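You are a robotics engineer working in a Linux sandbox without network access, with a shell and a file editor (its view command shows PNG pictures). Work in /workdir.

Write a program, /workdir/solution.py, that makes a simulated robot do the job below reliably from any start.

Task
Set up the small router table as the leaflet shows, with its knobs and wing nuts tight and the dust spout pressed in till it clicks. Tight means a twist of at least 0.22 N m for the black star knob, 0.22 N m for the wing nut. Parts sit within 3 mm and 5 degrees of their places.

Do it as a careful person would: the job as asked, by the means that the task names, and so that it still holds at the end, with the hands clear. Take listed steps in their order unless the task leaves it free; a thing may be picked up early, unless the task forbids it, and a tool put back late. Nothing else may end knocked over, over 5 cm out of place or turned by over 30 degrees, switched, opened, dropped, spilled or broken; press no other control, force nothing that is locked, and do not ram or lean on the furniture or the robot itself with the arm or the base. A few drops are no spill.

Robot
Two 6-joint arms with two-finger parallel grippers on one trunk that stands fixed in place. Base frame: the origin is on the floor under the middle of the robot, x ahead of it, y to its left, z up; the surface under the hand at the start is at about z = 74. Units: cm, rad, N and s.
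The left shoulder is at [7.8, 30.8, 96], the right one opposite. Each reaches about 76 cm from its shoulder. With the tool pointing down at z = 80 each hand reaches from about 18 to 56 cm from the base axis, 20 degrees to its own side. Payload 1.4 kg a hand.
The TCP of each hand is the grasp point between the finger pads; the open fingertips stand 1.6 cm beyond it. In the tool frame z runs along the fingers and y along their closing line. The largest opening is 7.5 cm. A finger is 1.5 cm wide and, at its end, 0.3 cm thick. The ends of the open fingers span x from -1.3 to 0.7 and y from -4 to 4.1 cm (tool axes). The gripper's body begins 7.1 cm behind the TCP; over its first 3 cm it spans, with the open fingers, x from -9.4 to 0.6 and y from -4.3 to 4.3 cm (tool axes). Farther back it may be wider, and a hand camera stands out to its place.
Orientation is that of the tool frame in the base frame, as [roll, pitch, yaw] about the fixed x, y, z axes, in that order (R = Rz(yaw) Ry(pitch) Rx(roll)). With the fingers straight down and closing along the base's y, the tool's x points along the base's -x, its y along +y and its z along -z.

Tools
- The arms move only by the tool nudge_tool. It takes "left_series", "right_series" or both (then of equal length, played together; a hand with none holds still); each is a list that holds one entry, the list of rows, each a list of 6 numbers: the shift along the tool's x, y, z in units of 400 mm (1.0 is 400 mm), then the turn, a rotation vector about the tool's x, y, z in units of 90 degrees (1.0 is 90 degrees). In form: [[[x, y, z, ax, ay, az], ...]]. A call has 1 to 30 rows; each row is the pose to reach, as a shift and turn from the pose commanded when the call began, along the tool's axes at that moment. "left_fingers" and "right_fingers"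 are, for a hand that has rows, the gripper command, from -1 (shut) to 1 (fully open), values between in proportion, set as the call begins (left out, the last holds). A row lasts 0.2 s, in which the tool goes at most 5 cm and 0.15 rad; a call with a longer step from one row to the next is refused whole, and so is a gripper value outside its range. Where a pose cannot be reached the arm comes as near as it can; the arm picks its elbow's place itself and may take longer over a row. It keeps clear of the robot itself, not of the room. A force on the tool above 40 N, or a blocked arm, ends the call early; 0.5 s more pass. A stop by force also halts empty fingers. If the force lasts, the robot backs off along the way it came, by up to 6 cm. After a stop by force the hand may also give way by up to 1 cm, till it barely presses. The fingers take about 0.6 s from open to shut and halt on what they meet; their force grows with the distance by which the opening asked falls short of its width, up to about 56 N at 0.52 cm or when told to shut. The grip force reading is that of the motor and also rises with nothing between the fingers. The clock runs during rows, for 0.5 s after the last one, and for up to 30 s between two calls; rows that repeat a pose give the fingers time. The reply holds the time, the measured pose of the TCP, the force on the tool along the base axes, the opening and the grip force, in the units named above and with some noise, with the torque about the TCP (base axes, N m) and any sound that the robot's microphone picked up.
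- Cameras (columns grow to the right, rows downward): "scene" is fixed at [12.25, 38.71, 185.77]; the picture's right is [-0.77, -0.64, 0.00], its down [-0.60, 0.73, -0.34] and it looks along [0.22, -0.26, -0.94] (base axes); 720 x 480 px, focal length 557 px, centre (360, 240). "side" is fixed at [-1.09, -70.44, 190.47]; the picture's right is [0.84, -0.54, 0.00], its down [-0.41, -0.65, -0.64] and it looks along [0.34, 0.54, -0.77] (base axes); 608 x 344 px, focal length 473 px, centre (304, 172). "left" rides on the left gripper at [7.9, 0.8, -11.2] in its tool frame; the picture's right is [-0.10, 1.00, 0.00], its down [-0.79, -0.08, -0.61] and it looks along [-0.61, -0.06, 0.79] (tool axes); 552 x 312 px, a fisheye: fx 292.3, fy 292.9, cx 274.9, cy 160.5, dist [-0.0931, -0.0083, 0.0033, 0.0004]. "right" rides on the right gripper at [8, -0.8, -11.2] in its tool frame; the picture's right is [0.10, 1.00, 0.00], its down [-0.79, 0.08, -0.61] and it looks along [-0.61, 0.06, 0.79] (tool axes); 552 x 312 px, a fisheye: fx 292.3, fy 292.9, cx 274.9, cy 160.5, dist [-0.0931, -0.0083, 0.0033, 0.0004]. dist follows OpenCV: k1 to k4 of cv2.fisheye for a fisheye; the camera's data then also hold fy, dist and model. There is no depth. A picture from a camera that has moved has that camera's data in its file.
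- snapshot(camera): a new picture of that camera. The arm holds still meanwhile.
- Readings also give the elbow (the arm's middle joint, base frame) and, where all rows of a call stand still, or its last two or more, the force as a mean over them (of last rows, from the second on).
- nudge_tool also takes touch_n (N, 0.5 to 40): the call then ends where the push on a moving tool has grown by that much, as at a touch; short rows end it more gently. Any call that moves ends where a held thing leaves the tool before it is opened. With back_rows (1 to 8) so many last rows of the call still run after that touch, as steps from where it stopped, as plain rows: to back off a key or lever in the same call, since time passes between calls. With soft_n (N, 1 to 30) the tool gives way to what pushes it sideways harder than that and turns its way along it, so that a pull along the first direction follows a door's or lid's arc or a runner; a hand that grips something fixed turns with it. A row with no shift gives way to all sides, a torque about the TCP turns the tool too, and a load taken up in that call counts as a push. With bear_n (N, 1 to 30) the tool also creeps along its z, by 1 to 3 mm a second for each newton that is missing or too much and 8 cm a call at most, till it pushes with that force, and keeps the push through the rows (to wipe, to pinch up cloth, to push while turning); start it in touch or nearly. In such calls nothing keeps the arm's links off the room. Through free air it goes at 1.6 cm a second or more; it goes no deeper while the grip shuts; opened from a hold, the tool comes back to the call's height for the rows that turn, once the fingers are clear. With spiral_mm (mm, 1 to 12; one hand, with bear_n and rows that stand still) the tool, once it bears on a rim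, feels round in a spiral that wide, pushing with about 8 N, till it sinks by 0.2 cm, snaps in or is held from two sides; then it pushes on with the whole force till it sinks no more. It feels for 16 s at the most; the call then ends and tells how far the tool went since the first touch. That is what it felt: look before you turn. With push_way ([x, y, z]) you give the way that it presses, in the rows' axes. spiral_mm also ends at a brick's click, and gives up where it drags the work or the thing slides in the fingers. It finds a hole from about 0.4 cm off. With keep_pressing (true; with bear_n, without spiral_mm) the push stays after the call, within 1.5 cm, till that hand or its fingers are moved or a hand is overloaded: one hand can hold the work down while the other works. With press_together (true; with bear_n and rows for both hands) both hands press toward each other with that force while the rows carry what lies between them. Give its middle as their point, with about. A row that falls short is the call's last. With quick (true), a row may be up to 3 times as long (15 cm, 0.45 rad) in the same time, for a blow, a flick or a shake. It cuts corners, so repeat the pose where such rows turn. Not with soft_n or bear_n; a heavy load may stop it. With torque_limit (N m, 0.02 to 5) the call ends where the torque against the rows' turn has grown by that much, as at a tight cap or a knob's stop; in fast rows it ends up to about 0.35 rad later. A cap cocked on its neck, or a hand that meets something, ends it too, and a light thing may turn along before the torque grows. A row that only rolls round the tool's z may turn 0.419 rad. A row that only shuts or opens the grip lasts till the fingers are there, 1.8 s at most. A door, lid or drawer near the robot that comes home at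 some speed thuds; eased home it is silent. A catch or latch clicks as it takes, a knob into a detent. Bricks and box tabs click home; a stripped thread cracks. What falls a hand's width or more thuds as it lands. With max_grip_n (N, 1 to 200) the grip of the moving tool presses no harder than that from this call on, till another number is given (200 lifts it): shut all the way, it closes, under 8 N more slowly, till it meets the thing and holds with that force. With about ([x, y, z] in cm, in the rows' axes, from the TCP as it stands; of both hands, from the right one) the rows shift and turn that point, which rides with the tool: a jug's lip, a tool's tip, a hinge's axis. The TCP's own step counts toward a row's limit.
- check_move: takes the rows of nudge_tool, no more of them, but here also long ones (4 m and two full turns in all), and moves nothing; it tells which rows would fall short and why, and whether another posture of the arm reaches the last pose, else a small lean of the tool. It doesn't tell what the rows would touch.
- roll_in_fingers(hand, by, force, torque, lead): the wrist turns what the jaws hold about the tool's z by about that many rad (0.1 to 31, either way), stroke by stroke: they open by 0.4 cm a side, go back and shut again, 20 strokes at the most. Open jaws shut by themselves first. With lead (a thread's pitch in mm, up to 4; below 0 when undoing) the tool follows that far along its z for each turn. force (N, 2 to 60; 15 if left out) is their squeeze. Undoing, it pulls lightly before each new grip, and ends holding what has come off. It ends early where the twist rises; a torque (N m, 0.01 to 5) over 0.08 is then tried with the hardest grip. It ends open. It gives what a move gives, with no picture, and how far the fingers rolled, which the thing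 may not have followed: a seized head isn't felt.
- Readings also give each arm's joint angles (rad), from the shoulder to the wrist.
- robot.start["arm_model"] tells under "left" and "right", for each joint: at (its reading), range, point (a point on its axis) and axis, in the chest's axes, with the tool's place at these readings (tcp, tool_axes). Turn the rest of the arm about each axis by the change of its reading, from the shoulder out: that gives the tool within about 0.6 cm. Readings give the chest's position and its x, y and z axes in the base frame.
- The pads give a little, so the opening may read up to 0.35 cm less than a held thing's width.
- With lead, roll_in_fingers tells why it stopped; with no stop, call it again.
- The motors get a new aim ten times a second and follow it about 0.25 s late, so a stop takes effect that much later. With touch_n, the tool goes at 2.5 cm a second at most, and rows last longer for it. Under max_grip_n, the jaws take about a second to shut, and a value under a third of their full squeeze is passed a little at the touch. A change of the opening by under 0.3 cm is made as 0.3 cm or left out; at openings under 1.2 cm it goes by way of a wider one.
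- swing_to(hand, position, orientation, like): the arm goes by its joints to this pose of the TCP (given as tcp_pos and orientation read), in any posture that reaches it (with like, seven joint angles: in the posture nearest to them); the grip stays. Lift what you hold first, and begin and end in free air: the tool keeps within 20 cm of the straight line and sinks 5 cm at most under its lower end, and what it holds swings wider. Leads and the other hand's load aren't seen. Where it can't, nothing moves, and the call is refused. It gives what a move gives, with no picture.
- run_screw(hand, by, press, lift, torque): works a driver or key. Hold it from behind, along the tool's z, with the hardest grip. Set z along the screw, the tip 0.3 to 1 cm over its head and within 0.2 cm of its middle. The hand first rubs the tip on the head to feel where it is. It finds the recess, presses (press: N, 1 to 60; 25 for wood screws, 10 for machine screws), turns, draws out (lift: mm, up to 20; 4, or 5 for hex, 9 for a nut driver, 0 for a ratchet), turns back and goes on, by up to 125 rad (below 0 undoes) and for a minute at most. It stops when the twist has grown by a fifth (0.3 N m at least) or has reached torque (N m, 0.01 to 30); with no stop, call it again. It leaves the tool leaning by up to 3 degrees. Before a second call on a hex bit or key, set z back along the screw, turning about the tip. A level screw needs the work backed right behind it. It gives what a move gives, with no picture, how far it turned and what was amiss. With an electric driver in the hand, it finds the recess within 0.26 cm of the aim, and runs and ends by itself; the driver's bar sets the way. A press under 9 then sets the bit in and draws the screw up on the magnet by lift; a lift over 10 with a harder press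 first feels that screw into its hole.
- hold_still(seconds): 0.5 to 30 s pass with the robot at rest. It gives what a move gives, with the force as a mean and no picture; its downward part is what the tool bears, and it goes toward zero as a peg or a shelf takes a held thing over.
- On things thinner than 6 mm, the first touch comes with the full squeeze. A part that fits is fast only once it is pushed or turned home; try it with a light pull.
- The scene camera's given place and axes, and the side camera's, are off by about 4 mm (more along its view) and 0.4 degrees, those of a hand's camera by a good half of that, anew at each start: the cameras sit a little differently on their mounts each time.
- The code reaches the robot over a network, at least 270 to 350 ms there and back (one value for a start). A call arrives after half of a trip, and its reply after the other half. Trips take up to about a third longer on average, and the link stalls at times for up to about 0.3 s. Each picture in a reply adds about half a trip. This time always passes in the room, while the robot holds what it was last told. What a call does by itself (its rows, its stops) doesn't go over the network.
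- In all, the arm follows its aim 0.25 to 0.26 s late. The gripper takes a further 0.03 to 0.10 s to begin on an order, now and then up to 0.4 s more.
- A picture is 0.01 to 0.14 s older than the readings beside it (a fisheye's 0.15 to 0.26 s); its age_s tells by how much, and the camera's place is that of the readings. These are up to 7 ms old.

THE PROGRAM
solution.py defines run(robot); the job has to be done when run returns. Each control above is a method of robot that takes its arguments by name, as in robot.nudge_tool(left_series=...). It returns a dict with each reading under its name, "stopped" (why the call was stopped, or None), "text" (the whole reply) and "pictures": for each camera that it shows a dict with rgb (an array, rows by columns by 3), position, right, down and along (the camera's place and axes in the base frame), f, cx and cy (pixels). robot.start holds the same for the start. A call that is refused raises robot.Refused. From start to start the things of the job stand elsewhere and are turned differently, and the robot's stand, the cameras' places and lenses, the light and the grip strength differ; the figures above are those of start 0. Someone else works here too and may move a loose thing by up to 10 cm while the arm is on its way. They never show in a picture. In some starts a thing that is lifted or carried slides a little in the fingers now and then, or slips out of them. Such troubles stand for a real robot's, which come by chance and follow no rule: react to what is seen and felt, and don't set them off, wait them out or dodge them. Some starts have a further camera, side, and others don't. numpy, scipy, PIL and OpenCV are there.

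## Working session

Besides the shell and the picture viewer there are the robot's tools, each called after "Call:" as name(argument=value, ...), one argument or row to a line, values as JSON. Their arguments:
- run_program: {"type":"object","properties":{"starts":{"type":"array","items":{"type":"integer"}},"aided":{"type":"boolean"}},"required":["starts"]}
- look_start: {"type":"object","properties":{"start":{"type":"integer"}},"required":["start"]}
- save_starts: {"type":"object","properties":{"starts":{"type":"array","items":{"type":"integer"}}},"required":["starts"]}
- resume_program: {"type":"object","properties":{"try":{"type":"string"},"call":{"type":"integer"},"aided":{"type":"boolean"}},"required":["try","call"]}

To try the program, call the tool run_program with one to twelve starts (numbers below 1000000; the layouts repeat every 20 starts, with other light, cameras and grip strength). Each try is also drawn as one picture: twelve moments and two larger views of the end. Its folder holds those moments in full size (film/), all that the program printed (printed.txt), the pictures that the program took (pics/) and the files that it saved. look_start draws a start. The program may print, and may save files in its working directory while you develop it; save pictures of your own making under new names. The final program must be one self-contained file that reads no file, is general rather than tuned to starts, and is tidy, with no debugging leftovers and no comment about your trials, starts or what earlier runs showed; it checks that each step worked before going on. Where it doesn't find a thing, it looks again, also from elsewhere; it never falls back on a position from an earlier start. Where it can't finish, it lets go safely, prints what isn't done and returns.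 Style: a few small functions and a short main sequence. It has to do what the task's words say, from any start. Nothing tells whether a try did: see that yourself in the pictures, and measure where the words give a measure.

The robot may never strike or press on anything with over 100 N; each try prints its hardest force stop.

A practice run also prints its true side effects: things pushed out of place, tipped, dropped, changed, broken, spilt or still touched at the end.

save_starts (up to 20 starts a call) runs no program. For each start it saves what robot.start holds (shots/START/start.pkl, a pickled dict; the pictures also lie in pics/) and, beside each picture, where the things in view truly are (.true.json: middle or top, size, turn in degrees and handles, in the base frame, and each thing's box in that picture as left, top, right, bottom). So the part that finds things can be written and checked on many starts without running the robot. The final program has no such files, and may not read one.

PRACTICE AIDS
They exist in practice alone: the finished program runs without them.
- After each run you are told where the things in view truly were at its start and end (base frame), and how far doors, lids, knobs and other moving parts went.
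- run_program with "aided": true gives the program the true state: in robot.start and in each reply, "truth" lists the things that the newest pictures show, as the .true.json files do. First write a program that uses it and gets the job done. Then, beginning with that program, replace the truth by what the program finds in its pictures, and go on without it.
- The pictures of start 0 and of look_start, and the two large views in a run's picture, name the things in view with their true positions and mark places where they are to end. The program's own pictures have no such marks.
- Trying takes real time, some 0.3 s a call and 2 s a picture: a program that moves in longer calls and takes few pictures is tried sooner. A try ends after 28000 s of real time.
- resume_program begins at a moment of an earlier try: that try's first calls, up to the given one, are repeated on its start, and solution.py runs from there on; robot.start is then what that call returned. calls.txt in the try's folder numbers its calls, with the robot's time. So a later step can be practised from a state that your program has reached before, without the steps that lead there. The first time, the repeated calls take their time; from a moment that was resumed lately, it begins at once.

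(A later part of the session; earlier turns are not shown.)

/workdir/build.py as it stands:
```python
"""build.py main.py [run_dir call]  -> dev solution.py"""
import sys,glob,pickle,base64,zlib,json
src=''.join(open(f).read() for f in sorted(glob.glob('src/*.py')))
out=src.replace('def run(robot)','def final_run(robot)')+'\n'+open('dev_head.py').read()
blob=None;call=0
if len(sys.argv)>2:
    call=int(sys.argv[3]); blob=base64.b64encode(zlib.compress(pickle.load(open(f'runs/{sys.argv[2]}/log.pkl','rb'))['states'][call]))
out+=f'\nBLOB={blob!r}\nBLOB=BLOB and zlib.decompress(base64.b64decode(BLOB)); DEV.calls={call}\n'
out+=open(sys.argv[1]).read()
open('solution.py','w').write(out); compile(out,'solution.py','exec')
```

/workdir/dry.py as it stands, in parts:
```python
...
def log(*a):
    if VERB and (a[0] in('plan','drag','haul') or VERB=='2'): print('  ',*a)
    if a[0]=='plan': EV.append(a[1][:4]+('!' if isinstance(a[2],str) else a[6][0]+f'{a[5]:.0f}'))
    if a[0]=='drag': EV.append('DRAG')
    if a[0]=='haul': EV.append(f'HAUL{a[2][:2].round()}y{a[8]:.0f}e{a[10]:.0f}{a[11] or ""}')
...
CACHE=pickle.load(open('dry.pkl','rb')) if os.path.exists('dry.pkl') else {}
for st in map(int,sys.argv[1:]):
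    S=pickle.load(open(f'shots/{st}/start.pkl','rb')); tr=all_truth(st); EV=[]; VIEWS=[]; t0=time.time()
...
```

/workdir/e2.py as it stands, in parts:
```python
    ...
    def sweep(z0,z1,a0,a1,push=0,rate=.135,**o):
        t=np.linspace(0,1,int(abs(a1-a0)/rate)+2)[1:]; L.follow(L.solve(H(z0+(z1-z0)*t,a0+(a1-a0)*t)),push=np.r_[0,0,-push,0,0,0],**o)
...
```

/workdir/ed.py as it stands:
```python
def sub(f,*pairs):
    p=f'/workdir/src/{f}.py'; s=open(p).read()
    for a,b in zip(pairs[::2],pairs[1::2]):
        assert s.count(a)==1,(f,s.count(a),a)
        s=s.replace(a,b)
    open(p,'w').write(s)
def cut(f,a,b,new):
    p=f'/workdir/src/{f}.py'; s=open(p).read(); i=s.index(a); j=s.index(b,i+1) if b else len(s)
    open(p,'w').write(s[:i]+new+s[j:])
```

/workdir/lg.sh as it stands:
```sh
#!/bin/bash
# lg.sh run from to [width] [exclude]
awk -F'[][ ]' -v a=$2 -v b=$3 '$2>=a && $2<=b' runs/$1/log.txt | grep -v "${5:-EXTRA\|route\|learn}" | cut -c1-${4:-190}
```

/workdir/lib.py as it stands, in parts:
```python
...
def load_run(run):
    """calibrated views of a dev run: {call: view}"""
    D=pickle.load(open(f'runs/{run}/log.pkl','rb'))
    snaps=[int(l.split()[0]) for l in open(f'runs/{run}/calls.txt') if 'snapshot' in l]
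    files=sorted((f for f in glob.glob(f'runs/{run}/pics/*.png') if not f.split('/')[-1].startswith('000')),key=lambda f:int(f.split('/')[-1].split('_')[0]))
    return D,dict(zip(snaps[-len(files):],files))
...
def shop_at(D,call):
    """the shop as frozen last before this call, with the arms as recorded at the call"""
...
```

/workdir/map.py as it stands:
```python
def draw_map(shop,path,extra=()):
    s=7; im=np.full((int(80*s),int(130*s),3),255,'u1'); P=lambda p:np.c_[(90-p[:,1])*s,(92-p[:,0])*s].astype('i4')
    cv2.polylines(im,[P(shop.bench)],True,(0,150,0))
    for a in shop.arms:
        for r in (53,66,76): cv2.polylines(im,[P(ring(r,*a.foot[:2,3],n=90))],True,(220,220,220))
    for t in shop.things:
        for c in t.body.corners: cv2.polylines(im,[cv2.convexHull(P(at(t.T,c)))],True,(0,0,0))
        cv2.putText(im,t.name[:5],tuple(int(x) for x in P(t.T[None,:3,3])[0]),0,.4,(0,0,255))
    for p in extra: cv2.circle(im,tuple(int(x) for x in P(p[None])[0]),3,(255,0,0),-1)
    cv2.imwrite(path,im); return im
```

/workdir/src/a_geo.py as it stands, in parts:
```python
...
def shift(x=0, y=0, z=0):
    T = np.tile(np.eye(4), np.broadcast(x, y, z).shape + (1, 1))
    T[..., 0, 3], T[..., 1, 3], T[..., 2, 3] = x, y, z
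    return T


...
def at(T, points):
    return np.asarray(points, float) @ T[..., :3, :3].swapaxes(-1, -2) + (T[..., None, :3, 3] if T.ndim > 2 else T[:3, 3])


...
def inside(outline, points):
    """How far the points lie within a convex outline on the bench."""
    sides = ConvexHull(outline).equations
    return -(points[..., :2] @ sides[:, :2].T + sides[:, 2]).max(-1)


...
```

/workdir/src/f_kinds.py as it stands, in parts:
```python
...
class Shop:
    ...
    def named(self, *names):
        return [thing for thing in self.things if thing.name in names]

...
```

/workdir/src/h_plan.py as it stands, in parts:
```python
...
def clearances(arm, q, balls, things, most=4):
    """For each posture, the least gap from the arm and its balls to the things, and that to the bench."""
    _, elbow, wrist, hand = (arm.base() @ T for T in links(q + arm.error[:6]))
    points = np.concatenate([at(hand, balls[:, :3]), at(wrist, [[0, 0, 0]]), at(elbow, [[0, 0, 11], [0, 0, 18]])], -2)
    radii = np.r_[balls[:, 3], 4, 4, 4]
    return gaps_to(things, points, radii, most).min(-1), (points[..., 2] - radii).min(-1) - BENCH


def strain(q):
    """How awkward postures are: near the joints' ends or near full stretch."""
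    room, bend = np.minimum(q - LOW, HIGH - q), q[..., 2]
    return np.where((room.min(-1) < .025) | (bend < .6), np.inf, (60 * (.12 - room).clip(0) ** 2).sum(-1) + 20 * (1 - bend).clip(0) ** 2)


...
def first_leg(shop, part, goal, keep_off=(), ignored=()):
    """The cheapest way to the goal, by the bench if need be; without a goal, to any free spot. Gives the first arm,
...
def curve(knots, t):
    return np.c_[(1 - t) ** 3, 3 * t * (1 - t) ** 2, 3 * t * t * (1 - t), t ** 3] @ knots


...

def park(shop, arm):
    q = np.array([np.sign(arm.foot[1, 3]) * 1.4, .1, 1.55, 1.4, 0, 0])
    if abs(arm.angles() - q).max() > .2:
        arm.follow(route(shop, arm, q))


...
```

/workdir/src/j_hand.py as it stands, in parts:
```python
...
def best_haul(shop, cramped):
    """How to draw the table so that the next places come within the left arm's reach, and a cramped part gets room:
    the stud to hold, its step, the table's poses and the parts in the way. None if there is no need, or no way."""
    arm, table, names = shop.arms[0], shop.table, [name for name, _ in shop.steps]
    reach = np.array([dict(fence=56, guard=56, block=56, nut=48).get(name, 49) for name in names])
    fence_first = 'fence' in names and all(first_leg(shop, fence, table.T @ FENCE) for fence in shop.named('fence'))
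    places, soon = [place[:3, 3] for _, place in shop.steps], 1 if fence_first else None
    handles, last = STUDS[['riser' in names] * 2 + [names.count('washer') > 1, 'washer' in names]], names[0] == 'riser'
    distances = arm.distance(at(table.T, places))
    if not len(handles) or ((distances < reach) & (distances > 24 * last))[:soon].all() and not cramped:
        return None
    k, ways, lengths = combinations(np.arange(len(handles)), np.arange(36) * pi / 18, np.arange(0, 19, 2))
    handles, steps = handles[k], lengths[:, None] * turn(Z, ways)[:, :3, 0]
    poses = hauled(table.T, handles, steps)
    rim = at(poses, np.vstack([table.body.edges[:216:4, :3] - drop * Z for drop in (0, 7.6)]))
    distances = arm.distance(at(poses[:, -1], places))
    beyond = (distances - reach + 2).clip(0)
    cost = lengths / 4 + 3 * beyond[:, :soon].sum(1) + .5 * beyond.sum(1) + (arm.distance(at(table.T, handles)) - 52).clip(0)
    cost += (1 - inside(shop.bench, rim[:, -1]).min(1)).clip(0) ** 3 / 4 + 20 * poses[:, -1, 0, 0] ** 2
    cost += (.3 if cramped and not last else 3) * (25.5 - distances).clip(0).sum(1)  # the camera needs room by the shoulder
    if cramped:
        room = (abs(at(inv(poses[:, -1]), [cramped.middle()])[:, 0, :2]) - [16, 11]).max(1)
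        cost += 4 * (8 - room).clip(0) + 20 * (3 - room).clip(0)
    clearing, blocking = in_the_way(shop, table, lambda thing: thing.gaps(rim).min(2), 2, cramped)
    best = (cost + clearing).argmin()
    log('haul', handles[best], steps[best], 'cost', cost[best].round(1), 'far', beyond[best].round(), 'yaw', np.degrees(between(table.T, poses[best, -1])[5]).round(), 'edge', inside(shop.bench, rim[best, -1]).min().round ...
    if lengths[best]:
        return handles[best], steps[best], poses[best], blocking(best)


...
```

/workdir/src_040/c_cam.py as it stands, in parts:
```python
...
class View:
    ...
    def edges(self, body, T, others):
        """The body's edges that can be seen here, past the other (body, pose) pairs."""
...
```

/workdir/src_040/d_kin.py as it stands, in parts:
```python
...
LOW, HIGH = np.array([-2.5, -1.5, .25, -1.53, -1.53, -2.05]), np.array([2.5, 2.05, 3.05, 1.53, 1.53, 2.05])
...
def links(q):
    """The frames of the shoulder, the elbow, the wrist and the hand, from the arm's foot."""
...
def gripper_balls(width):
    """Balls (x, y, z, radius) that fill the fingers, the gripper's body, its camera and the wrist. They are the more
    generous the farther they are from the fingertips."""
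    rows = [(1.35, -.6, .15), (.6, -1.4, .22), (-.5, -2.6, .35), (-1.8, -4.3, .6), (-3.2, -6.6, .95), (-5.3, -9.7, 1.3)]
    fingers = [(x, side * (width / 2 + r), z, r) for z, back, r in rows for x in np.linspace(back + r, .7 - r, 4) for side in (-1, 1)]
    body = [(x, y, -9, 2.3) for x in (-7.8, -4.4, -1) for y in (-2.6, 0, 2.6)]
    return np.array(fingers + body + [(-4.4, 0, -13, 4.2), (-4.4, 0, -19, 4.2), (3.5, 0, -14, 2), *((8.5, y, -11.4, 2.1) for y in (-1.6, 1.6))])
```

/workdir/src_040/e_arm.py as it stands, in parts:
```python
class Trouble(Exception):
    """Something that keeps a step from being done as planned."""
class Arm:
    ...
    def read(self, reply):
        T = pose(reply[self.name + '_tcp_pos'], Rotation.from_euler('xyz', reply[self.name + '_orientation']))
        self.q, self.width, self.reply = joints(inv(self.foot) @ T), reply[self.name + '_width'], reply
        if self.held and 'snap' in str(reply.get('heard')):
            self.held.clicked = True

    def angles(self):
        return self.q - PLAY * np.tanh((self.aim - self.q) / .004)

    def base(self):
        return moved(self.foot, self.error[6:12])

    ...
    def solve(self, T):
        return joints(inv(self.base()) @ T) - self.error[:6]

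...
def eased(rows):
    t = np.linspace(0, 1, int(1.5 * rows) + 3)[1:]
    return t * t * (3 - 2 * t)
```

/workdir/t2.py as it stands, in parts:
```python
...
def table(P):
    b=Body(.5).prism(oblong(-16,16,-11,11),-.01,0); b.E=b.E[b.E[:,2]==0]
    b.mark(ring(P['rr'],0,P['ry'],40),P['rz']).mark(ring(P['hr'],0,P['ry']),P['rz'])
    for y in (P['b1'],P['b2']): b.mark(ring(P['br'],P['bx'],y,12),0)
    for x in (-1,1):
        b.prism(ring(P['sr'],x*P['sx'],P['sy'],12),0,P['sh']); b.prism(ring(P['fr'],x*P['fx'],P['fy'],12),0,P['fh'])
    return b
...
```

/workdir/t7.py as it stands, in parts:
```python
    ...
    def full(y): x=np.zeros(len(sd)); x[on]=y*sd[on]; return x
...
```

```bash
cd /workdir && ./lg.sh 040_start99 520 640 170 "follow|route|learn|\] table|\] part|\] held|EXTRA" | head -70; ./lg.sh 040_start82 668 760 170 "follow|route|learn|\] table|\] part|\] held|EXTRA" | head -50
```

```text
[520 1426] table left share 0.81 sd [0.32 0.32 0.56 3.26 4.44 2.6 ]
[520 1426] learn left 0.2 [-0.35 -0.12 -0.36 -1.75  0.34 -3.61]
[520 1426] held spout share 0.5 moved [-0.11 -0.02 -0.15 -0.03 -0.19  0.01] truth [1.1  3.59 0.53] tilt 0.0/1 yaw 116.5/-44.0 w 3.35
[521 1429]    follow left 2 miss [ 0.02  1.16 -3.87 -2.33  7.96  0.64]
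[522 1429] table left share 0.83 sd [0.3  0.32 0.53 3.12 4.14 2.46]
[522 1429] learn left 0.4 [ 0.34  0.68 -0.14 -2.12  0.62  2.77]
[522 1429] held spout share 0.66 moved [ 0.28 -0.02  0.01 -0.04  0.32 -0.  ] truth [1.09 4.37 0.7 ] tilt 0.8/0 yaw 116.5/-44.0 w 3.35
[523 1432]    follow left 2 miss [-0.76  0.34 -1.53 -1.07  0.65  0.76]
[524 1433]    follow left 2 miss [ 0.46 -0.83 -2.37 -0.76  2.53 -2.58]
[525 1435]    follow left 5 miss [-0.53 -0.16 -1.69 -2.44  4.92 -0.66]
[526 1435] peck spout 0 [-0.72 -0.26  4.3  -2.44  4.92 -0.66] F [2.5, -1.3, 1.1] M [0.02, 0.05, 0.02] w 3.35 lag [  8.  -6.  12. -22.  -2.  -1.] TRUE [0.63 1.29 4.  ] til
[527 1438]    follow left 3 miss [-0.51 -0.36  1.9   0.27  0.99 -1.74]
[528 1439]    follow left 1 miss [ 0.38  0.15 -0.91 -2.21 -0.19  0.07]
[531 1443]    follow left 2 miss [-0.22 -1.19  0.05  0.03 -0.7  -3.2 ]
[531 1443] press 10 [-0.22 -1.19  0.05  0.03 -0.7  -3.2 ] F [0.4, 0.5, 8.5] M [0.02, -0.03, -0.01] w 3.35 lag [ 2. 47. 22.  0. -3.  1.] None
[532 1445] EXTRA {'heard': 'snap'}
[532 1445]    follow left 2 miss [-0.15  0.13 -2.53  0.54 11.71 -1.46]
[532 1445] press 18 [-0.15  0.13 -2.53  0.54 11.71 -1.46] F [-5.1, -1.2, 17.1] M [0.34, -0.45, -0.05] w 3.35 lag [  8. 106.  42.  10.  -6.   1.] snap
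[533 1447]    follow left 3 miss [-0.53 -0.42 -0.46  2.12  4.27 -3.04]
[535 1451]    follow left 6 miss [ 0.38 -0.66  0.07  2.89  1.12  3.52]
[536 1451] DONE spout TRUE [0.63 0.29 0.  ] tilt 0 yaw -161.0
[536 1451] STATE 6
[536 1451] examine riser [50.14 51.66 74.65]
[536 1451] route left [48.59 52.63 82.77] len 65.0 gap [2.   3.36] 2.1
[538 1460]    follow left 23 miss [-0.35  2.2  -0.33  1.57  1.9   3.06]
[539 1460]    noted riser [50.23 51.58 74.62] 0.76 [0.84 0.87] [1.25 5.75 0.24] tilt 0.3/0 yaw 0.5/0.0
[539 1460] plan riser NONE [50.23 51.58 74.62] take [inf inf] goal 1.7802996082335 79
[539 1460] plan riser NONE [50.23 51.58 74.62] take [inf inf] goal 1.7802996082335 97
[539 1460] plan riser NONE [50.23 51.58 74.62] take [inf inf] goal 1.7802996082335 97
[539 1460] plan riser NONE [50.23 51.58 74.62] take [inf inf] goal 1.7802996082335 82
[539 1460] plan riser [50.23 51.58] 97 cost 1.5 left first 0.0 to goal 0.0 lean 10.0 10.0
[539 1460] haul [-3.5  -7.68  1.4 ] [ 7.52 -2.74  0.  ] cost 3.0 far [0. 0. 0. 0. 0. 0.] yaw 2.0 edge 6.3 []
[539 1460] route left [35.15 31.99 89.27] len 108.0 gap [4.   2.39] 3.0
[541 1475]    follow left 37 miss [ 0.55  0.44 -2.38  0.42 -0.06  2.06]
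[542 1475] table left share 0.79 sd [0.19 0.49 0.47 3.32 3.5  2.77]
[542 1475] learn left 1.2 [-0.11  0.15  0.43  3.38  5.69 -1.71]
[543 1478]    follow left 7 miss [-0.63  0.3  -1.64 -2.88  0.93  4.03]
[544 1480] stud 0.52
[545 1484]    follow left 15 miss [-26.71  -6.68  -2.21 -41.02  96.5    8.83]
[545 1484] hauled [-26.71  -6.68  -2.21 -41.02  96.5    8.83] F [-16.3, 5.0, 0.9] M [-0.42, -0.84, -0.11] w 0.61 lag [ -18.   24.  -73. -214.    3.   21.]
[546 1487]    follow left 6 miss [-24.55  -7.4   -2.48 -44.98  90.14   5.88]
[546 1487] hauled [-24.55  -7.4   -2.48 -44.98  90.14   5.88] F [-24.0, 4.5, 2.6] M [-0.44, -0.74, -0.08] w 0.61 lag [ -16.   14.  -95. -397.   -7.   73.]
[547 1489] EXTRA {'stopped': 'stopped in row 8 (left hand): the arm was blocked; the commanded pose is now the measured one', 'stopped in row 8 (left hand)': 'the arm was
[547 1489] STOP {'stopped': 'stopped in row 8 (left hand): the arm was blocked; the commanded pose is now the measured one', 'stopped in row 8 (left hand)': 'the arm was 
[548 1490] TROUBLE the left arm was stopped
[551 1495]    follow left 6 miss [-0.03  0.57 -0.15 -1.41  1.14 -0.75]
[552 1496] route left [ 10.63  56.96 101.98] len 87.0 gap [1.75 4.  ] 1.7
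[554 1508]    follow left 31 miss [-0.29 -0.58 -1.39 -7.4   0.82  1.78]
[555 1508] table seen scene 0.95 [ 4.64 -1.43  0.11 -0.    0.    0.23]
[555 1508]    noted rack [57.89 -7.93 74.6 ] 0.81 [0.91 0.85] None
[555 1508]    noted featherboard [40.47 59.88 74.61] 0.8 [0.88 0.87] [2.66 3.83 0.06] tilt 0.1/0 yaw -109.7/-109.0
[555 1508]    noted riser [50.3  51.41 74.6 ] 0.77 [0.89 0.81] [ 2.04  4.06 -0.02] tilt 0.2/0 yaw 0.2/0.0
[555 1508]    noted block [ 54.78 -21.33  76.39] 0.77 [0.82 0.92] [-0.18  3.64 -0.06] tilt 0.1/0 yaw 52.2/53.0
[555 1508]    noted nut [66.27 -9.25 74.52] 0.73 [0.8  0.87] [ 0.66  2.66 -1.91] tilt 114.0/90 yaw -170.1/-168.0
[555 1508]    noted nut [35.44  4.55 74.52] 0.69 [0.76 0.87] [-0.52  3.6  -1.91] tilt 113.9/90 yaw 150.0/157.0
[556 1508] table seen side 0.94 [ 0.06  0.    0.03  0.   -0.    0.  ]
[556 1508] examine riser [50.3  51.41 74.6 ]
[556 1508] route left [48.77 52.38 82.71] len 69.0 gap [4. 4.] 4.0
[557 1520]    follow left 25 miss [ 0.02 -0.18 -0.64 -3.88  0.9   1.84]
[558 1520]    noted riser [50.32 51.43 74.63] 0.82 [0.9  0.89] [2.23 4.34 0.27] tilt 0.3/0 yaw 0.2/0.0
[558 1520] plan riser NONE [50.32 51.43 74.63] take [inf inf] goal 1.9308174173820816 72
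[558 1520] plan riser NONE [50.32 51.43 74.63] take [inf inf] goal 1.9308174173820816 87
[558 1520] plan riser NONE [50.32 51.43 74.63] take [inf inf] goal 1.9308174173820816 80
[558 1520] plan riser NONE [50.32 51.43 74.63] take [inf inf] goal 1.9308174173820816 80
[558 1520] plan riser [50.32 51.43] 97 cost 1.7 left first 0.0 to goal 0.2 lean 10.0 10.0
[558 1520] haul [-3.5  -7.68  1.4 ] [ 7.88 -1.39  0.  ] cost 6.2 far [0. 0. 0. 0. 0. 0.] yaw 2.0 edge 8.7 []
[558 1520] route left [39.78 26.86 89.33] len 52.0 gap [4.   2.39] 2.7
[559 1528]    follow left 19 miss [ 1.17  0.21  0.95 -0.09 -7.58  3.88]
[560 1528] table left share 0.8 sd [0.28 0.47 0.46 4.25 4.15 3.74]
[560 1528] learn left 0.2 [ 0.82 -1.38  0.17 -2.03  0.05  0.23]
[668 1695] DONE spout TRUE [ 0.53 -0.2   0.  ] tilt 0 yaw -174.0
[668 1695] STATE 6
[668 1695] examine riser [37.79 71.37 74.6 ]
[668 1695] route left [36.35 69.68 82.9 ] len 86.0 gap [1.85 3.71] 1.9
[670 1705]    follow left 30 miss [-1.14 -2.24 -1.03 -2.    2.52  3.7 ]
[671 1705] route left [ 10.66  56.97 101.99] len 59.0 gap [3.61 4.  ] 3.7
[672 1712]    follow left 21 miss [-0.87 -0.65  0.25  5.31 -2.23  2.03]
[673 1712] table seen scene 0.93 [-0.05  0.11  0.11 -0.    0.    0.  ]
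[673 1712]    noted block [48.58 45.95 76.4 ] 0.86 [0.86 1.  ] [ 5.84 -0.48 -0.02] tilt 0.4/0 yaw -0.3/0.0
[673 1712]    noted featherboard [48.9 62.  74.6] 0.76 [0.85 0.85] [ 4.96 -0.95 -0.01] tilt 0.1/0 yaw -158.0/-158.0
[673 1712]    noted nut [ 26.44 -18.61  74.52] 0.75 [0.76 0.97] [ 8.47 -2.94 -1.89] tilt 114.0/90 yaw 171.2/177.0
[673 1712]    noted nut [ 52.43 -29.89  74.62] 0.72 [0.76 0.93] [10.14 -3.95 -0.8 ] tilt 90.0/90 yaw -58.5/-52.0
[673 1712]    noted rack [ 48.85 -13.56  74.59] 0.7 [0.87 0.72] None
[673 1712]    noted guard [ 54.33 -18.17  75.79] 0.64 [0.65 0.99] [10.32 -2.74 -3.08] tilt 0.2/7 yaw -147.5/-151.0
[674 1712] table seen side 0.94 [-0.04  0.13 -0.01 -0.    0.    0.  ]
[674 1712]    noted riser [ 47.24 -14.75  74.59] 0.27 [0.53 0.31] [  99.42 -861.55   -0.06] tilt 0.0/0 yaw 89.7/-172.0
[674 1712] examine riser [ 47.24 -14.75  74.59]
[674 1712] route right [ 48.44 -15.04  82.42] len 87.0 gap [4.   3.18] 3.4
[676 1728]    follow right 31 miss [-0.56  0.49  0.66  8.03  1.36 -2.38]
[677 1728]    noted rack [ 48.38 -13.06  74.92] 0.72 [0.95 0.65] None
[677 1728] route right [ 10.66 -56.93 101.99] len 87.0 gap [4. 4.] 4.0
[679 1741]    follow right 30 miss [ -2.28  -0.06   2.98 -10.96  17.78   3.44]
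[679 1741] route left [31.14 18.33 93.49] len 84.0 gap [4. 4.] 4.0
[681 1749]    follow left 29 miss [-0.3   0.77 -1.86  4.92  0.77  6.91]
[682 1749] table left share 0.82 sd [0.3  0.36 0.67 4.85 5.26 2.86]
[682 1749] learn left 1.5 [-2.03  1.04 -0.2   0.83  3.27 -1.69]
[682 1749] route left [28.18  2.92 93.24] len 22.0 gap [3.9 4. ] 3.2
[683 1752]    follow left 9 miss [-0.19 -2.34  0.45 -7.93 -1.56  2.69]
[684 1752] table left share 0.89 sd [0.4  0.37 0.58 3.94 4.83 2.71]
[684 1752] learn left 0.9 [ 1.46 -1.13  0.13  1.   -1.51  0.27]
[684 1752]    on top riser [41.51 -5.58 83.18] 0.25 [0.41 0.45] [  42.11 -769.8    85.81] tilt 13.0/0 yaw 87.3/-172.0
[684 1752] sweep [ 28. -27.  75.] ['riser', 'guard']
[684 1752] route left [ 10.66  56.97 101.99] len 103.0 gap [4. 4.] 3.6
[686 1763]    follow left 36 miss [ 1.12 -1.66  0.51  3.2  -3.07 -3.76]
[686 1763] route right [ 29.63 -26.42  86.92] len 71.0 gap [4. 4.] 4.0
[687 1769]    follow right 25 miss [ 0.76  2.22  0.4  15.75  1.62 -8.08]
[688 1769]    noted nut [ 25.64 -18.28  74.65] 0.63 [0.78 0.74] [ 0.43  0.34 -0.5 ] tilt 90.1/90 yaw 177.0/177.0
[688 1769] sweep [ 41. -27.  75.] ['riser', 'guard']
[688 1769] route right [ 42.53 -25.4   87.15] len 45.0 gap [4. 4.] 4.0
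[689 1778]    follow right 16 miss [-0.2  -1.29 -0.27 -2.89  1.91 -3.84]
[690 1778]    noted nut [ 51.75 -29.51  74.6 ] 0.75 [0.87 0.81] [ 3.34 -0.24 -0.95] tilt 90.1/90 yaw -51.2/-52.0
[690 1778]    noted rack [ 48.18 -14.41  74.75] 0.61 [0.77 0.72] None
[690 1778] sweep [ 54. -27.  75.] ['riser', 'guard']
[690 1778] route right [ 53.44 -26.74  87.77] len 21.0 gap [4. 4.] 4.0
[691 1783]    follow right 9 miss [ 0.04  0.99  0.63 -1.76  4.74  3.58]
[692 1783]    noted nut [ 52.16 -29.65  74.62] 0.76 [0.87 0.82] [ 7.46 -1.62 -0.85] tilt 89.9/90 yaw -54.5/-52.0
[692 1783]    noted guard [ 54.1  -17.67  75.48] 0.49 [0.68 0.61] [ 8.02  2.35 -6.18] tilt 4.1/7 yaw -152.1/-151.0
[692 1783] sweep [ 67. -27.  75.] ['riser']
[692 1783] route right [ 61.72 -27.04  87.6 ] len 13.0 gap [4. 4.] 4.0
[693 1789]    follow right 6 miss [-0.01  2.88  2.81  0.46 -4.21 -1.87]
```

```bash
cd /workdir && cat > /tmp/pt.py <<'EOF'
exec(open('lib.py').read())
exec(open('map.py').read())
D,files=load_run('040_start99')
shop=shop_at(D,539); shop.arms[0].held=None
riser=shop.named('riser')[0]
p=best_haul(shop,riser)
if p: 
    shop.table.T=p[2][-1]; print(first_leg(shop,riser,shop.table.T@shop.steps[0][1]) is not None); print(best_haul(shop,riser) is None)
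EOF
python3 /tmp/pt.py; (timeout 560 python3 dry.py 2 19 16 > /tmp/d1.txt 2>&1 &  timeout 560 python3 dry.py 18 1 6 17 > /tmp/d2.txt 2>&1; wait); cat /tmp/d1.txt /tmp/d2.txt
```

```text
haul [-3.5  -7.68  1.4 ] [ 3.  -5.2  0. ] cost 3.8 far [0. 0. 0. 0. 0. 0.] yaw 7.0 edge 0.9 []
plan riser [50.14 51.66] 77 cost 3.3 left first 0.0 to goal 1.8 lean 10.0 10.0
True
haul [ 3.5  -7.68  1.4 ] [0. 0. 0.] cost 2.3 far [0. 0. 0. 0. 0. 0.] yaw 0.0 edge 0.9 []
True
2 fencl2 fencl2 wash! washl8 blocr2 washr9 washr5 washl3 wash! wash! wash! wash! washl4 HAUL[-2.  0.]y-1e1 HAUL[-1. -2.]y2e0 HAUL[0. 0.]y0e0 washl7 knobl2 knobr3 knobl2 spoul7 spoul4 spoul2 HAUL[6. 2.]y1e6 risel4 featl4 featl2 nutl6 nutl4 nutl2 nutr5 nutl2 guarr5 guarl3 blocl2 25s
19 fencl9 fencl9 fencl2 HAUL[-6.  2.]y1e2['riser'] risel2 HAUL[-6.  2.]y1e2 washr5 washl3 wash! wash! wash! wash! wash! DRAG washr7 washl3 knobl2 knobr3 knobl2 spoul6 spoul2 risel3 featl2 nutl6 nutr4 nutl2 nutr10 nutr4 nutl2 guarr8 guarl3 blocr4 blocl2 25s
16 fencl2 fencl2 HAUL[-2.  6.]y2e6 washl3 washl4 knobl2 knobr3 knobl2 spoul7 spour4 spoul2 risel6 risel3 featl2 nutr6 nutr4 nutl2 nut! nut! nut! nut! DRAG nutr7 nutr4 nutl2 guarl3 blocr6 blocl2 25s
18 fencl2 fencl2 wash! wash! wash! wash! washl4 HAUL[2. 1.]y-2e9 HAUL[0. 0.]y0e9 washl8 TROUBLE there is no free way for the left arm 3s
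1 fencl2 fencl2 washl3 washl11 washl3 knobr3 knobl2 knobr3 knobl2 spoul11 spour4 spoul2 risel3 featl2 nutr6 nutr4 nutl2 nutr7 nutr4 nutl2 guarl4 blocl2 17s
6 fencl2 fencl2 HAUL[-8.  9.]y2e0 washl4 washr5 washl3 knobl2 knobr3 knobl2 spou! spou! spou! spou! spou! DRAG spoul8 spour4 spoul2 risel3 feat! feat! feat! feat! feat! DRAG feat! feat! feat! feat! feat! DRAG featl2 nutr4 nutl2 nut! nut! nut! nut! DRAG DRAG nutr16 nutl4 nutl2 guarr5 guarl3 blocr10 blocr5 blocl2 35s
17 fencl5 fencl5 fencl3 HAUL[-9.  8.]y-4e-2['washer'] washl2 HAUL[-9.  8.]y-4e-2 HAUL[0. 4.]y4e-2 washl3 washr5 washl3 knobl2 knobr4 knobl2 spoul6 spour4 spoul2 risel5 feat! feat! feat! feat! feat! DRAG featl10 featl2 nutr4 nutl2 nutr6 nutr4 nutl2 guarr5 guarl3 blocr8 blocl2 19s
```

```bash
cd /workdir && V=2 python3 dry.py 18 2>&1 | grep -v follow | tail -22 | cut -c1-200
```

```text
   route left [38.39 44.82 81.36] len 46.0 gap [4.   1.07] 1.8
   grip fence 6.0 None
   route left [43.29 23.32 89.5 ] len 65.0 gap [0.03 2.4 ] 0.3
   peck fence 0 [ 0.  0. 21.  0.  0. -0.] None None aim [0. 0.] drift [0. 0.]
   press 0 [ 0.   0.  -0.5 -0.  -0.  -0. ] None
   DONE fence None
   route left [25.02 19.5  87.88] len 35.0 gap [1.07 2.99] 1.5
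   plan washer NONE [23.1 20.7 74.4] take [inf inf] goal 1.7802996082334437 16
   plan washer NONE [23.1 20.7 74.4] take [inf inf] goal 1.7802996082334437 16
   plan washer NONE [23.1 20.7 74.4] take [inf inf] goal 1.7802996082334437 16
   plan washer NONE [23.1 20.7 74.4] take [inf inf] goal 1.7802996082334437 16
   plan washer [23.1 20.7] 16 cost 4.0 left first 0.5 to [32.5  7. ] 0.5 lean 31.0 31.0
   haul [-11.     7.15   1.3 ] [1.73 1.   0.  ] cost 7.2 far [0. 0. 0. 0. 0. 0. 0. 0. 0. 0. 0.] yaw -2.0 edge 9.3 []
   route left [46.2  33.54 89.09] len 65.0 gap [3.05 2.59] 2.9
   stud 6.0
   hauled [ 0.  0. -0. -0. -0.  0.] None
   route left [37.7  24.85 91.84] len 56.0 gap [1.37 3.31] 2.0
   haul [ 3.5  -7.68  1.4 ] [0. 0. 0.] cost 6.7 far [0. 0. 0. 0. 0. 0. 0. 0. 0. 0. 0.] yaw 0.0 edge 9.3 []
   route left [25.02 19.5  87.88] len 27.0 gap [3.31 3.11] 3.1
   plan washer [23.1 20.7] 16 cost 7.5 left first 2.3 to [37.5 47. ] 0.4 lean 26.0 26.0
   route left [23.45 22.72 79.18] len 97.0 gap [3.11 0.01] -0.6
18 fencl2 fencl2 wash! wash! wash! wash! washl4 HAUL[2. 1.]y-2e9 HAUL[0. 0.]y0e9 washl8 TROUBLE there is no free way for the left arm 17/26 8/26 8/26 2s
```

View /workdir/view/map18.png

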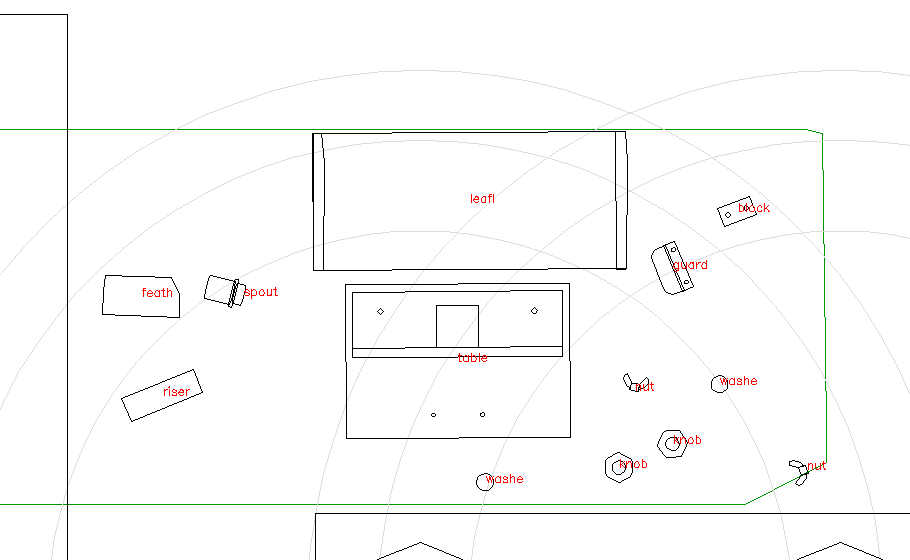

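```bash
cd /workdir && cat > /tmp/r18.py <<'EOF'
src=open('dry.py').read().replace("for st in map(int,sys.argv[1:]):","""
_route=route
def route(shop,arm,end):
    try: return _route(shop,arm,end)
    except Trouble:
        balls=gripper_balls(arm.width)
        T=arm.base()@links(end+arm.error[:6])[3]
        print('end',end,T[:3,2],arm.width)
        for back in (-4,-2,0,1,2,4,6,8,10,14):
            q=arm.solve(T@shift(z=-back)); q2=arm.solve(shift(z=back)@T)
            print(back,[(t.name,clearances(arm,q,balls,[t])[0].round(2)) for t in shop.things if clearances(arm,q,balls,[t])[0]<1.5],strain(q),'|',[(t.name,clearances(arm,q2,balls,[t])[0].round(2)) for t in shop.things if clearances(arm,q2,balls,[t])[0]<1.5],strain(q2))
        raise
for st in map(int,sys.argv[1:]):""")
exec(src)
EOF
python3 /tmp/r18.py 18; grep -h "plan wash\|\] haul \|TROUBLE\|drag " runs/039_start98/log.txt runs/038_start78/log.txt 2>/dev/null| cut -c1-170 | head -50; cat src/d_kin.py
```

```text
end [ 0.2   0.23  2.65  0.4   0.42 -1.23] [-0.05 -0.43 -0.9 ] 4.2
-4 [('trunk', np.float64(0.05)), ('table', np.float64(0.21)), ('washer', np.float64(0.9))] 0.0 | [('trunk', np.float64(0.23)), ('table', np.float64(0.01)), ('washer', np.float64(1.09))] 0.0
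-2 [('trunk', np.float64(0.14)), ('table', np.float64(0.11)), ('washer', np.float64(1.1))] 0.0 | [('trunk', np.float64(0.23)), ('table', np.float64(0.01)), ('washer', np.float64(1.23))] 0.0
0 [('trunk', np.float64(0.23)), ('table', np.float64(0.01))] 0.0 | [('trunk', np.float64(0.23)), ('table', np.float64(0.01))] 0.0
1 [('trunk', np.float64(0.27)), ('table', np.float64(0.29))] 0.0 | [('trunk', np.float64(0.23)), ('table', np.float64(0.34))] 0.0
2 [('trunk', np.float64(0.32)), ('table', np.float64(0.24))] 0.0 | [('trunk', np.float64(0.23)), ('table', np.float64(0.34))] 0.0
4 [('trunk', np.float64(0.41)), ('table', np.float64(0.44))] 0.0 | [('trunk', np.float64(0.23)), ('table', np.float64(0.84))] 0.0
6 [('trunk', np.float64(0.5))] 0.0 | [('trunk', np.float64(0.47))] 0.0
8 [('trunk', np.float64(1.0))] 0.0 | [('trunk', np.float64(0.72))] 0.0
10 [('trunk', np.float64(1.42))] 0.0 | [('trunk', np.float64(1.31))] 0.0
14 [] 0.0 | [] 0.0
18 fencl2 fencl2 wash! wash! wash! wash! washl4 HAUL[2. 1.]y-2e9 HAUL[0. 0.]y0e9 washl8 TROUBLE there is no free way for the left arm 2s
[68 175] plan washer NONE [23.65 20.79 74.45] take [inf inf] goal 1.7803875008036334 16
[68 175] plan washer NONE [23.65 20.79 74.45] take [inf inf] goal 1.7803875008036334 16
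[68 175] plan washer NONE [23.65 20.79 74.45] take [inf inf] goal 1.7803875008036334 16
[68 175] plan washer NONE [23.65 20.79 74.45] take [inf inf] goal 1.7803875008036334 16
[68 175] plan washer [23.65 20.79] 16 cost 3.5 left first 1.6 to goal 0.4 lean 0.0 0.0
[68 175] haul [-3.5  -7.68  1.4 ] [3.46 2.   0.  ] cost 1.1 far [0. 0. 0. 0. 0. 0. 0. 0. 0. 0. 0.] yaw -5.0 edge 10.0 []
[78 204] haul [11.    7.15  1.3 ] [1.73 1.   0.  ] cost 0.5 far [0. 0. 0. 0. 0. 0. 0. 0. 0. 0. 0.] yaw 4.0 edge 10.1 []
[88 224] haul [11.    7.15  1.3 ] [-0. -2.  0.] cost 0.6 far [0. 0. 0. 0. 0. 0. 0. 0. 0. 0. 0.] yaw -2.0 edge 9.6 []
[99 250] haul [-3.5  -7.68  1.4 ] [0.68 1.88 0.  ] cost 0.9 far [0. 0. 0. 0. 0. 0. 0. 0. 0. 0. 0.] yaw -3.0 edge 9.3 []
[112 282] haul [11.    7.15  1.3 ] [1.88 0.68 0.  ] cost 0.7 far [0. 0. 0. 0. 0. 0. 0. 0. 0. 0. 0.] yaw 3.0 edge 9.4 []
[122 305] haul [11.    7.15  1.3 ] [1.   1.73 0.  ] cost 0.5 far [0. 0. 0. 0. 0. 0. 0. 0. 0. 0. 0.] yaw 3.0 edge 10.0 []
[135 337] plan washer [23.63 20.76] 16 cost 5.5 left first 1.7 to goal 2.3 lean 0.0 0.0
[166 415] plan washer [ 37.37 -12.83] 16 cost 3.7 left first 0.0 to goal 2.2 lean 21.0 21.0


# ---------------------------------------------------------------- the arms

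UPPER, FORE, KINK, WRIST = 26.4, 25.22, .2404, 7.39
TOOL = shift(4.4, 0, 16.63)
LOW, HIGH = np.array([-2.5, -1.5, .25, -1.53, -1.53, -2.05]), np.array([2.5, 2.05, 3.05, 1.53, 1.53, 2.05])
PLAY = np.array([1.5, 1.5, .7, 2, 2.2, 1.2]) / 1000
FINGER = [(1.6, -.55, .3), (0, -1.9, .55), (-2.9, -5.6, 1.5), (-4.3, -9.4, 2.3), (-7.1, -9.4, 2.3)]  # z, back edge, thickness
TIPS = np.array([[-.5, 0, 1.5], [.6, 0, 1.5]])  # the corners of the fingers' ends
FRICTION = np.array([[7.5, 18, 15, 22, 20, 15], [7.5, 23, 22, 23, 19, 15]]) / 1000  # how far the joints trail, each way


def links(q):
    """The frames of the shoulder, the elbow, the wrist and the hand, from the arm's foot."""
    q = np.moveaxis(q, -1, 0)
    shoulder = turn(Z, q[0]) @ shift(2, 0, 0) @ turn(Y, q[1])
    elbow = shoulder @ shift(z=UPPER) @ turn(Y, q[2] - KINK)
    wrist = elbow @ shift(z=FORE) @ turn(Y, q[3] + KINK)
    return shoulder, elbow, wrist, wrist @ shift(z=WRIST) @ turn(X, q[4]) @ turn(Z, q[5]) @ TOOL


def joints(T):
    """The joint angles that put the hand at T; beyond its reach the elbow's angle falls below KINK."""
    x, y, z = np.moveaxis((T @ inv(TOOL))[..., :3, 3], -1, 0)
    R = np.moveaxis(turn(Z, -np.arctan2(y, x)) @ T, (-2, -1), (0, 1))
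    pitch = np.arctan2(R[0, 2], R[2, 2]) % (2 * pi)
    r, z = np.hypot(x, y) - 2 - WRIST * np.sin(pitch), z - WRIST * np.cos(pitch)
    cos = (r * r + z * z - UPPER ** 2 - FORE ** 2) / (2 * UPPER * FORE)
    bend = np.arccos(cos.clip(-1, 1))
    shoulder = np.arctan2(r, z) - np.arctan2(FORE * np.sin(bend), UPPER + FORE * np.cos(bend))
    elbow = bend + KINK - (cos - 1).clip(0)
    return np.stack([np.arctan2(y, x), shoulder, elbow, pitch - shoulder - elbow,
                     -np.arcsin(R[1, 2].clip(-1, 1)), np.arctan2(R[1, 0], R[1, 1])], -1)


def gripper(width):
    """The fingers at this opening and the gripper's body, in the hand's frame."""
    body = Body(1).solid([(x, y, z) for x in (-9.4, .9) for y in (-4.3, 4.3) for z in (-7.1, -10)])
    for side in (-1, 1):
        for pair in zip(FINGER, FINGER[1:]):
            body.solid([(x, side * (width / 2 + y), z) for z, back, thick in pair for x in (back - .1, .75) for y in (0, thick)])
    return body


def gripper_balls(width):
    """Balls (x, y, z, radius) that fill the fingers, the gripper's body, its camera and the wrist. They are the more
    generous the farther they are from the fingertips."""
    rows = [(1.35, -.6, .15), (.6, -1.4, .22), (-.5, -2.6, .35), (-1.8, -4.3, .6), (-3.2, -6.6, .95), (-5.3, -9.7, 1.3)]
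    fingers = [(x, side * (width / 2 + r), z, r) for z, back, r in rows for x in np.linspace(back + r, .7 - r, 4) for side in (-1, 1)]
    body = [(x, y, -9, 2.3) for x in (-7.8, -4.4, -1) for y in (-2.6, 0, 2.6)]
    return np.array(fingers + body + [(-4.4, 0, -13, 4.2), (-4.4, 0, -19, 4.2), (3.5, 0, -14, 2), *((8.5, y, -11.4, 2.1) for y in (-1.6, 1.6))])
```

```bash
cd /workdir && cat > /tmp/e.py <<'EOF'
from ed import *
cut('h_plan', "def route(", "def park(", '''def sweep(shop, arm, start, end, balls):
    """Joint angles along a short curve from start to end that keeps the balls clear of the things, or None."""
    rng, knots = np.random.default_rng(0), np.tile([start, start, end, end], (70, 1, 1))
    knots[:, 1:3] += np.array([[1], [-1]]) * (end - start) * rng.uniform(0, .4, (70, 2, 1)) ** 1.5
    knots[1:, 1:3, 1:4] += rng.uniform(0, 1, (69, 2, 1)) * (rng.normal([.1, 1.2, 1.1], .25, (69, 2, 3)) - knots[1:, 1:3, 1:4])
    for spread in (.15, .1, .1, .05, .05):
        knots[:, 1:3] = knots[:, 1:3].clip(LOW + .05, HIGH - .05)
        paths = curve(knots, np.r_[0, eased(11)])
        gaps = np.minimum(*clearances(arm, paths, balls, shop.things))
        lengths = norm(np.diff(paths, axis=1) * [45, 45, 35, 25, 25, 25], axis=2).sum(1)
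        costs = lengths + 10 * ((3.5 - gaps).clip(0) ** 2).sum(1) + 300 * (.8 - gaps).clip(0).sum(1)
        if arm.held:
            costs += 5 * (3 - inside(shop.bench, (arm.foot @ links(paths)[3])[..., :3, 3])).clip(0).sum(1)
        best = costs.argmin()
        chosen, gaps, length = knots[best].copy(), gaps[best], lengths[best]
        if gaps[3:-3].min() > 2.5 and not arm.held:
            break
        knots[:] = chosen
        knots[1:, 1:3] += rng.normal(0, spread, (69, 2, 6))
    log('route', arm.name, (arm.foot @ links(end)[3])[:3, 3], 'len', length.round(), 'gap', gaps[[0, -1]], gaps[1:-1].min().round(1))  #dev
    return curve(chosen, eased(length / 4.5)) if gaps.min() > min(0, gaps[0]) - .2 else None


def lead_out(shop, arm, q, balls, room):
    """Joint angles from q straight back, till the balls have so much room."""
    path = arm.solve(arm.base() @ links(q + arm.error[:6])[3] @ shift(z=-np.arange(0, 14, .7)))
    gaps = clearances(arm, path, balls, shop.things)[0]
    passable = np.cumprod((gaps > min(0, gaps[0]) - .2) & np.isfinite(strain(path)))
    return [q, *path[1:1 + (passable * (gaps > room)).argmax()]]


def route(shop, arm, end):
    """Joint angles along a free way to the end for the hand and what it holds; if need be, straight in and out of gaps."""
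    balls = gripper_balls(arm.width)
    if arm.held:
        outline = at(arm.held.T, arm.held.body.edges[::9, :3])
        balls = np.vstack([balls, np.c_[outline, np.full(len(outline), .1)]])
    for room in (-9, 1.4) if np.minimum(end - LOW, HIGH - end).min() > -.03 else ():
        first, last = (lead_out(shop, arm, q, balls, room) for q in (arm.angles(), end))
        path = sweep(shop, arm, first.pop(), last.pop(), balls)
        if path is not None:
            return np.array([*first, *path, *last[::-1]])
    arm.spurned.append(end)
    raise Trouble(f'there is no free way for the {arm.name} arm')


''')
sub('j_hand', "lambda thing: thing.gaps(rim).min(2), 2, cramped)", "lambda thing: thing.gaps(rim).min(2) + (thing.name == 'leaflet'), 2, cramped)")
EOF
PYTHONPATH=. python3 /tmp/e.py; grep -n "sweep" -r src dev_head.py | head; V=2 python3 dry.py 18 2>&1 | grep -v follow | head -40 | cut -c1-200;  python3 dry.py 18
```

```text
src/h_plan.py:113:def sweep(shop, arm, start, end, balls):
src/h_plan.py:152:        path = sweep(shop, arm, first.pop(), last.pop(), balls)
src/i_see.py:154:    log('sweep', point, shop.lacking(FAIR))  #dev
src/k_job.py:92:    part, (pitch, sweep) = arm.held, THREADS[arm.held.name]
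src/k_job.py:100:        if arm.q[5] > sweep / 2 - .17:
src/k_job.py:101:            reach_round(arm, seat, (angle, height), (angle - sweep, height))
src/k_job.py:102:            angle -= sweep
src/k_job.py:106:        step = min(sweep / 2 + .03 - arm.q[5], max(height / lead - 6, .3))
dev_head.py:7:    DEV.troubles-={'TROUBLE':1,'sweep':.04}.get(a[0],0)
dev_head.py:8:    if a[0] in('TROUBLE','sweep') and DEV.troubles<=0: raise Halt('troubles')
   plan fence [38.1 46.6] 18 cost 1.5 left first 0.0 to goal 0.0 lean 10.0 10.0
   route right [ 10.65 -56.96 102.  ] len 100.0 gap [4. 4.] 4.0
   route left [39.99 46.15 89.47] len 56.0 gap [4. 4.] 4.0
   plan fence [38.1 46.6] 18 cost 1.5 left first 0.0 to goal 0.0 lean 10.0 10.0
   route left [38.39 44.82 81.36] len 46.0 gap [4.   1.07] 1.8
   grip fence 6.0 None
   route left [43.29 23.32 89.5 ] len 65.0 gap [0.03 2.4 ] 0.3
   peck fence 0 [ 0.  0. 21.  0.  0. -0.] None None aim [0. 0.] drift [0. 0.]
   press 0 [ 0.   0.  -0.5 -0.  -0.  -0. ] None
   DONE fence None
   route left [25.02 19.5  87.88] len 35.0 gap [1.07 2.99] 1.5
   plan washer NONE [23.1 20.7 74.4] take [inf inf] goal 1.7802996082334437 16
   plan washer NONE [23.1 20.7 74.4] take [inf inf] goal 1.7802996082334437 16
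   plan washer NONE [23.1 20.7 74.4] take [inf inf] goal 1.7802996082334437 16
   plan washer NONE [23.1 20.7 74.4] take [inf inf] goal 1.7802996082334437 16
   plan washer [23.1 20.7] 16 cost 4.0 left first 0.5 to [32.5  7. ] 0.5 lean 31.0 31.0
   haul [-3.5  -7.68  1.4 ] [ 1.97 -0.35  0.  ] cost 5.0 far [0. 0. 0. 0. 0. 0. 0. 0. 0. 0. 0.] yaw -1.0 edge 9.6 []
   route left [31.8  27.33 89.22] len 58.0 gap [3.05 2.39] 2.6
   stud 6.0
   hauled [ 0.  0.  0. -0. -0. -0.] None
   route left [38.23 23.33 91.84] len 57.0 gap [3.32 3.31] 3.0
   haul [ 3.5  -7.68  1.4 ] [0. 0. 0.] cost 4.5 far [0. 0. 0. 0. 0. 0. 0. 0. 0. 0. 0.] yaw 0.0 edge 9.6 []
   route left [25.02 19.5  87.88] len 23.0 gap [3.31 3.11] 3.2
   plan washer [23.1 20.7] 16 cost 6.7 left first 1.4 to [35.  49.5] 0.4 lean 26.0 26.0
   route left [23.4  18.32 79.21] len 73.0 gap [3.11 0.28] 0.1
   grip washer 2.4 None
   route left [35.91 49.29 78.44] len 110.0 gap [0.4  2.59] 0.4
   route left [37.95 51.41 78.98] len 44.0 gap [1.17 3.31] 1.5
   plan washer [35.  49.5] 16 cost 3.4 left first 0.0 to goal 1.9 lean 10.0 10.0
   route left [34.23 49.56 79.65] len 44.0 gap [2.63 2.82] 3.0
   grip washer 2.4 None
   route left [48.12 11.96 87.79] len 74.0 gap [2.91 1.23] 2.6
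   peck washer 0 [ 0. -0.  9.  0.  0. -0.] None None aim [0. 0.] drift [0. 0.]
   press 0 [ 0.   0.  -0.5  0.   0.  -0. ] None
   DONE washer None
   route left [ 10.65  56.94 102.  ] len 90.0 gap [2.34 4.  ] 3.0
   route right [ 40.5  -12.17  79.  ] len 99.0 gap [4.  2.9] 3.2
   plan washer [ 37.1 -12.8] 16 cost 3.6 left first 0.2 to goal 1.9 lean 15.0 15.0
   route right [ 10.65 -56.96 102.  ] len 96.0 gap [2.9 4. ] 2.9
   route left [ 36.01 -12.1   79.78] len 117.0 gap [4.   3.11] 3.4
18 fencl2 fencl2 wash! wash! wash! wash! washl4 HAUL[ 2. -0.]y-1e10 HAUL[0. 0.]y0e10 washl7 washl3 washl4 knobl4 knobl2 knobl2 spoul6 spour4 spoul2 risel3 featl5 featl2 nutr6 nutr4 nutl2 nutr6 nutr4 nutl2 guarr5 guarl3 blocr4 blocl2 20s
```

```bash
cd /workdir && sed -i 's/def sweep(shop/def free_curve(shop/; s/path = sweep(shop/path = free_curve(shop/' src/h_plan.py && sed 's/^for st in map/_itw=in_the_way\ndef in_the_way(shop,m,g,margin,stuck=None): return _itw(shop,m,(lambda t:g(t)-(t.name=="leaflet")) if margin==2 else g,margin,stuck)\nfor st in map/' dry.py > /tmp/dry2.py && V=2 python3 /tmp/dry2.py 18 2>&1 | grep -v follow | sed -n '20,30p;$p' | cut -c1-200; cat main.py; cat final.py
```

```text
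   hauled [ 0.  0. -0. -0. -0.  0.] None
   route left [37.7  24.85 91.84] len 56.0 gap [1.37 3.31] 2.0
   haul [ 3.5  -7.68  1.4 ] [0. 0. 0.] cost 6.7 far [0. 0. 0. 0. 0. 0. 0. 0. 0. 0. 0.] yaw 0.0 edge 9.3 []
   route left [25.02 19.5  87.88] len 27.0 gap [3.31 3.11] 3.1
   plan washer [23.1 20.7] 16 cost 7.5 left first 2.3 to [37.5 47. ] 0.4 lean 26.0 26.0
   route left [23.45 22.72 79.18] len 97.0 gap [3.11 0.01] -0.6
   route left [23.88 26.98 88.03] len 67.0 gap [3.11 1.41] 2.1
   grip washer 2.4 None
   route left [37.82 47.76 78.43] len 101.0 gap [0.09 2.83] -0.9
   route left [37.82 47.76 78.43] len 78.0 gap [1.52 2.83] 2.1
   route left [39.19 48.96 79.53] len 29.0 gap [2.84 3.18] 2.9
18 fencl2 fencl2 wash! wash! wash! wash! washl4 HAUL[2. 1.]y-2e9 HAUL[0. 0.]y0e9 washl8 washl3 washl4 knobl4 knobl2 knobl2 spoul6 spour4 spoul2 risel3 featl5 featl2 nutr6 nutr4 nutl2 nutr6 nutr4 nutl2
def work(robot):
    if BLOB is None: return final_run(robot)
    shop,extra=resume(robot)
    try:
        while shop.steps:
            freeze(shop, len(STEPS) - len(shop.steps))
            persist(shop, fit)
            shop.steps.pop(0)
    except Trouble as trouble: log('GAVE UP',trouble)
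    for arm in shop.arms: park(shop,arm)
"""final.py -> the finished solution.py"""
import glob,re
src=''.join(open(f).read() for f in sorted(glob.glob('src/*.py')))
out=''.join(l for l in src.splitlines(True) if not l.rstrip().endswith('#dev'))
compile(out,'solution.py','exec'); open('solution.py','w').write(out); print(len(out.splitlines()),'lines')
```

```bash
cd /workdir && cp -r src src_041 && python3 build.py main.py && python3 -m pyflakes solution.py 2>/dev/null | head; wc -l solution.py
```

```text
1935 solution.py
```

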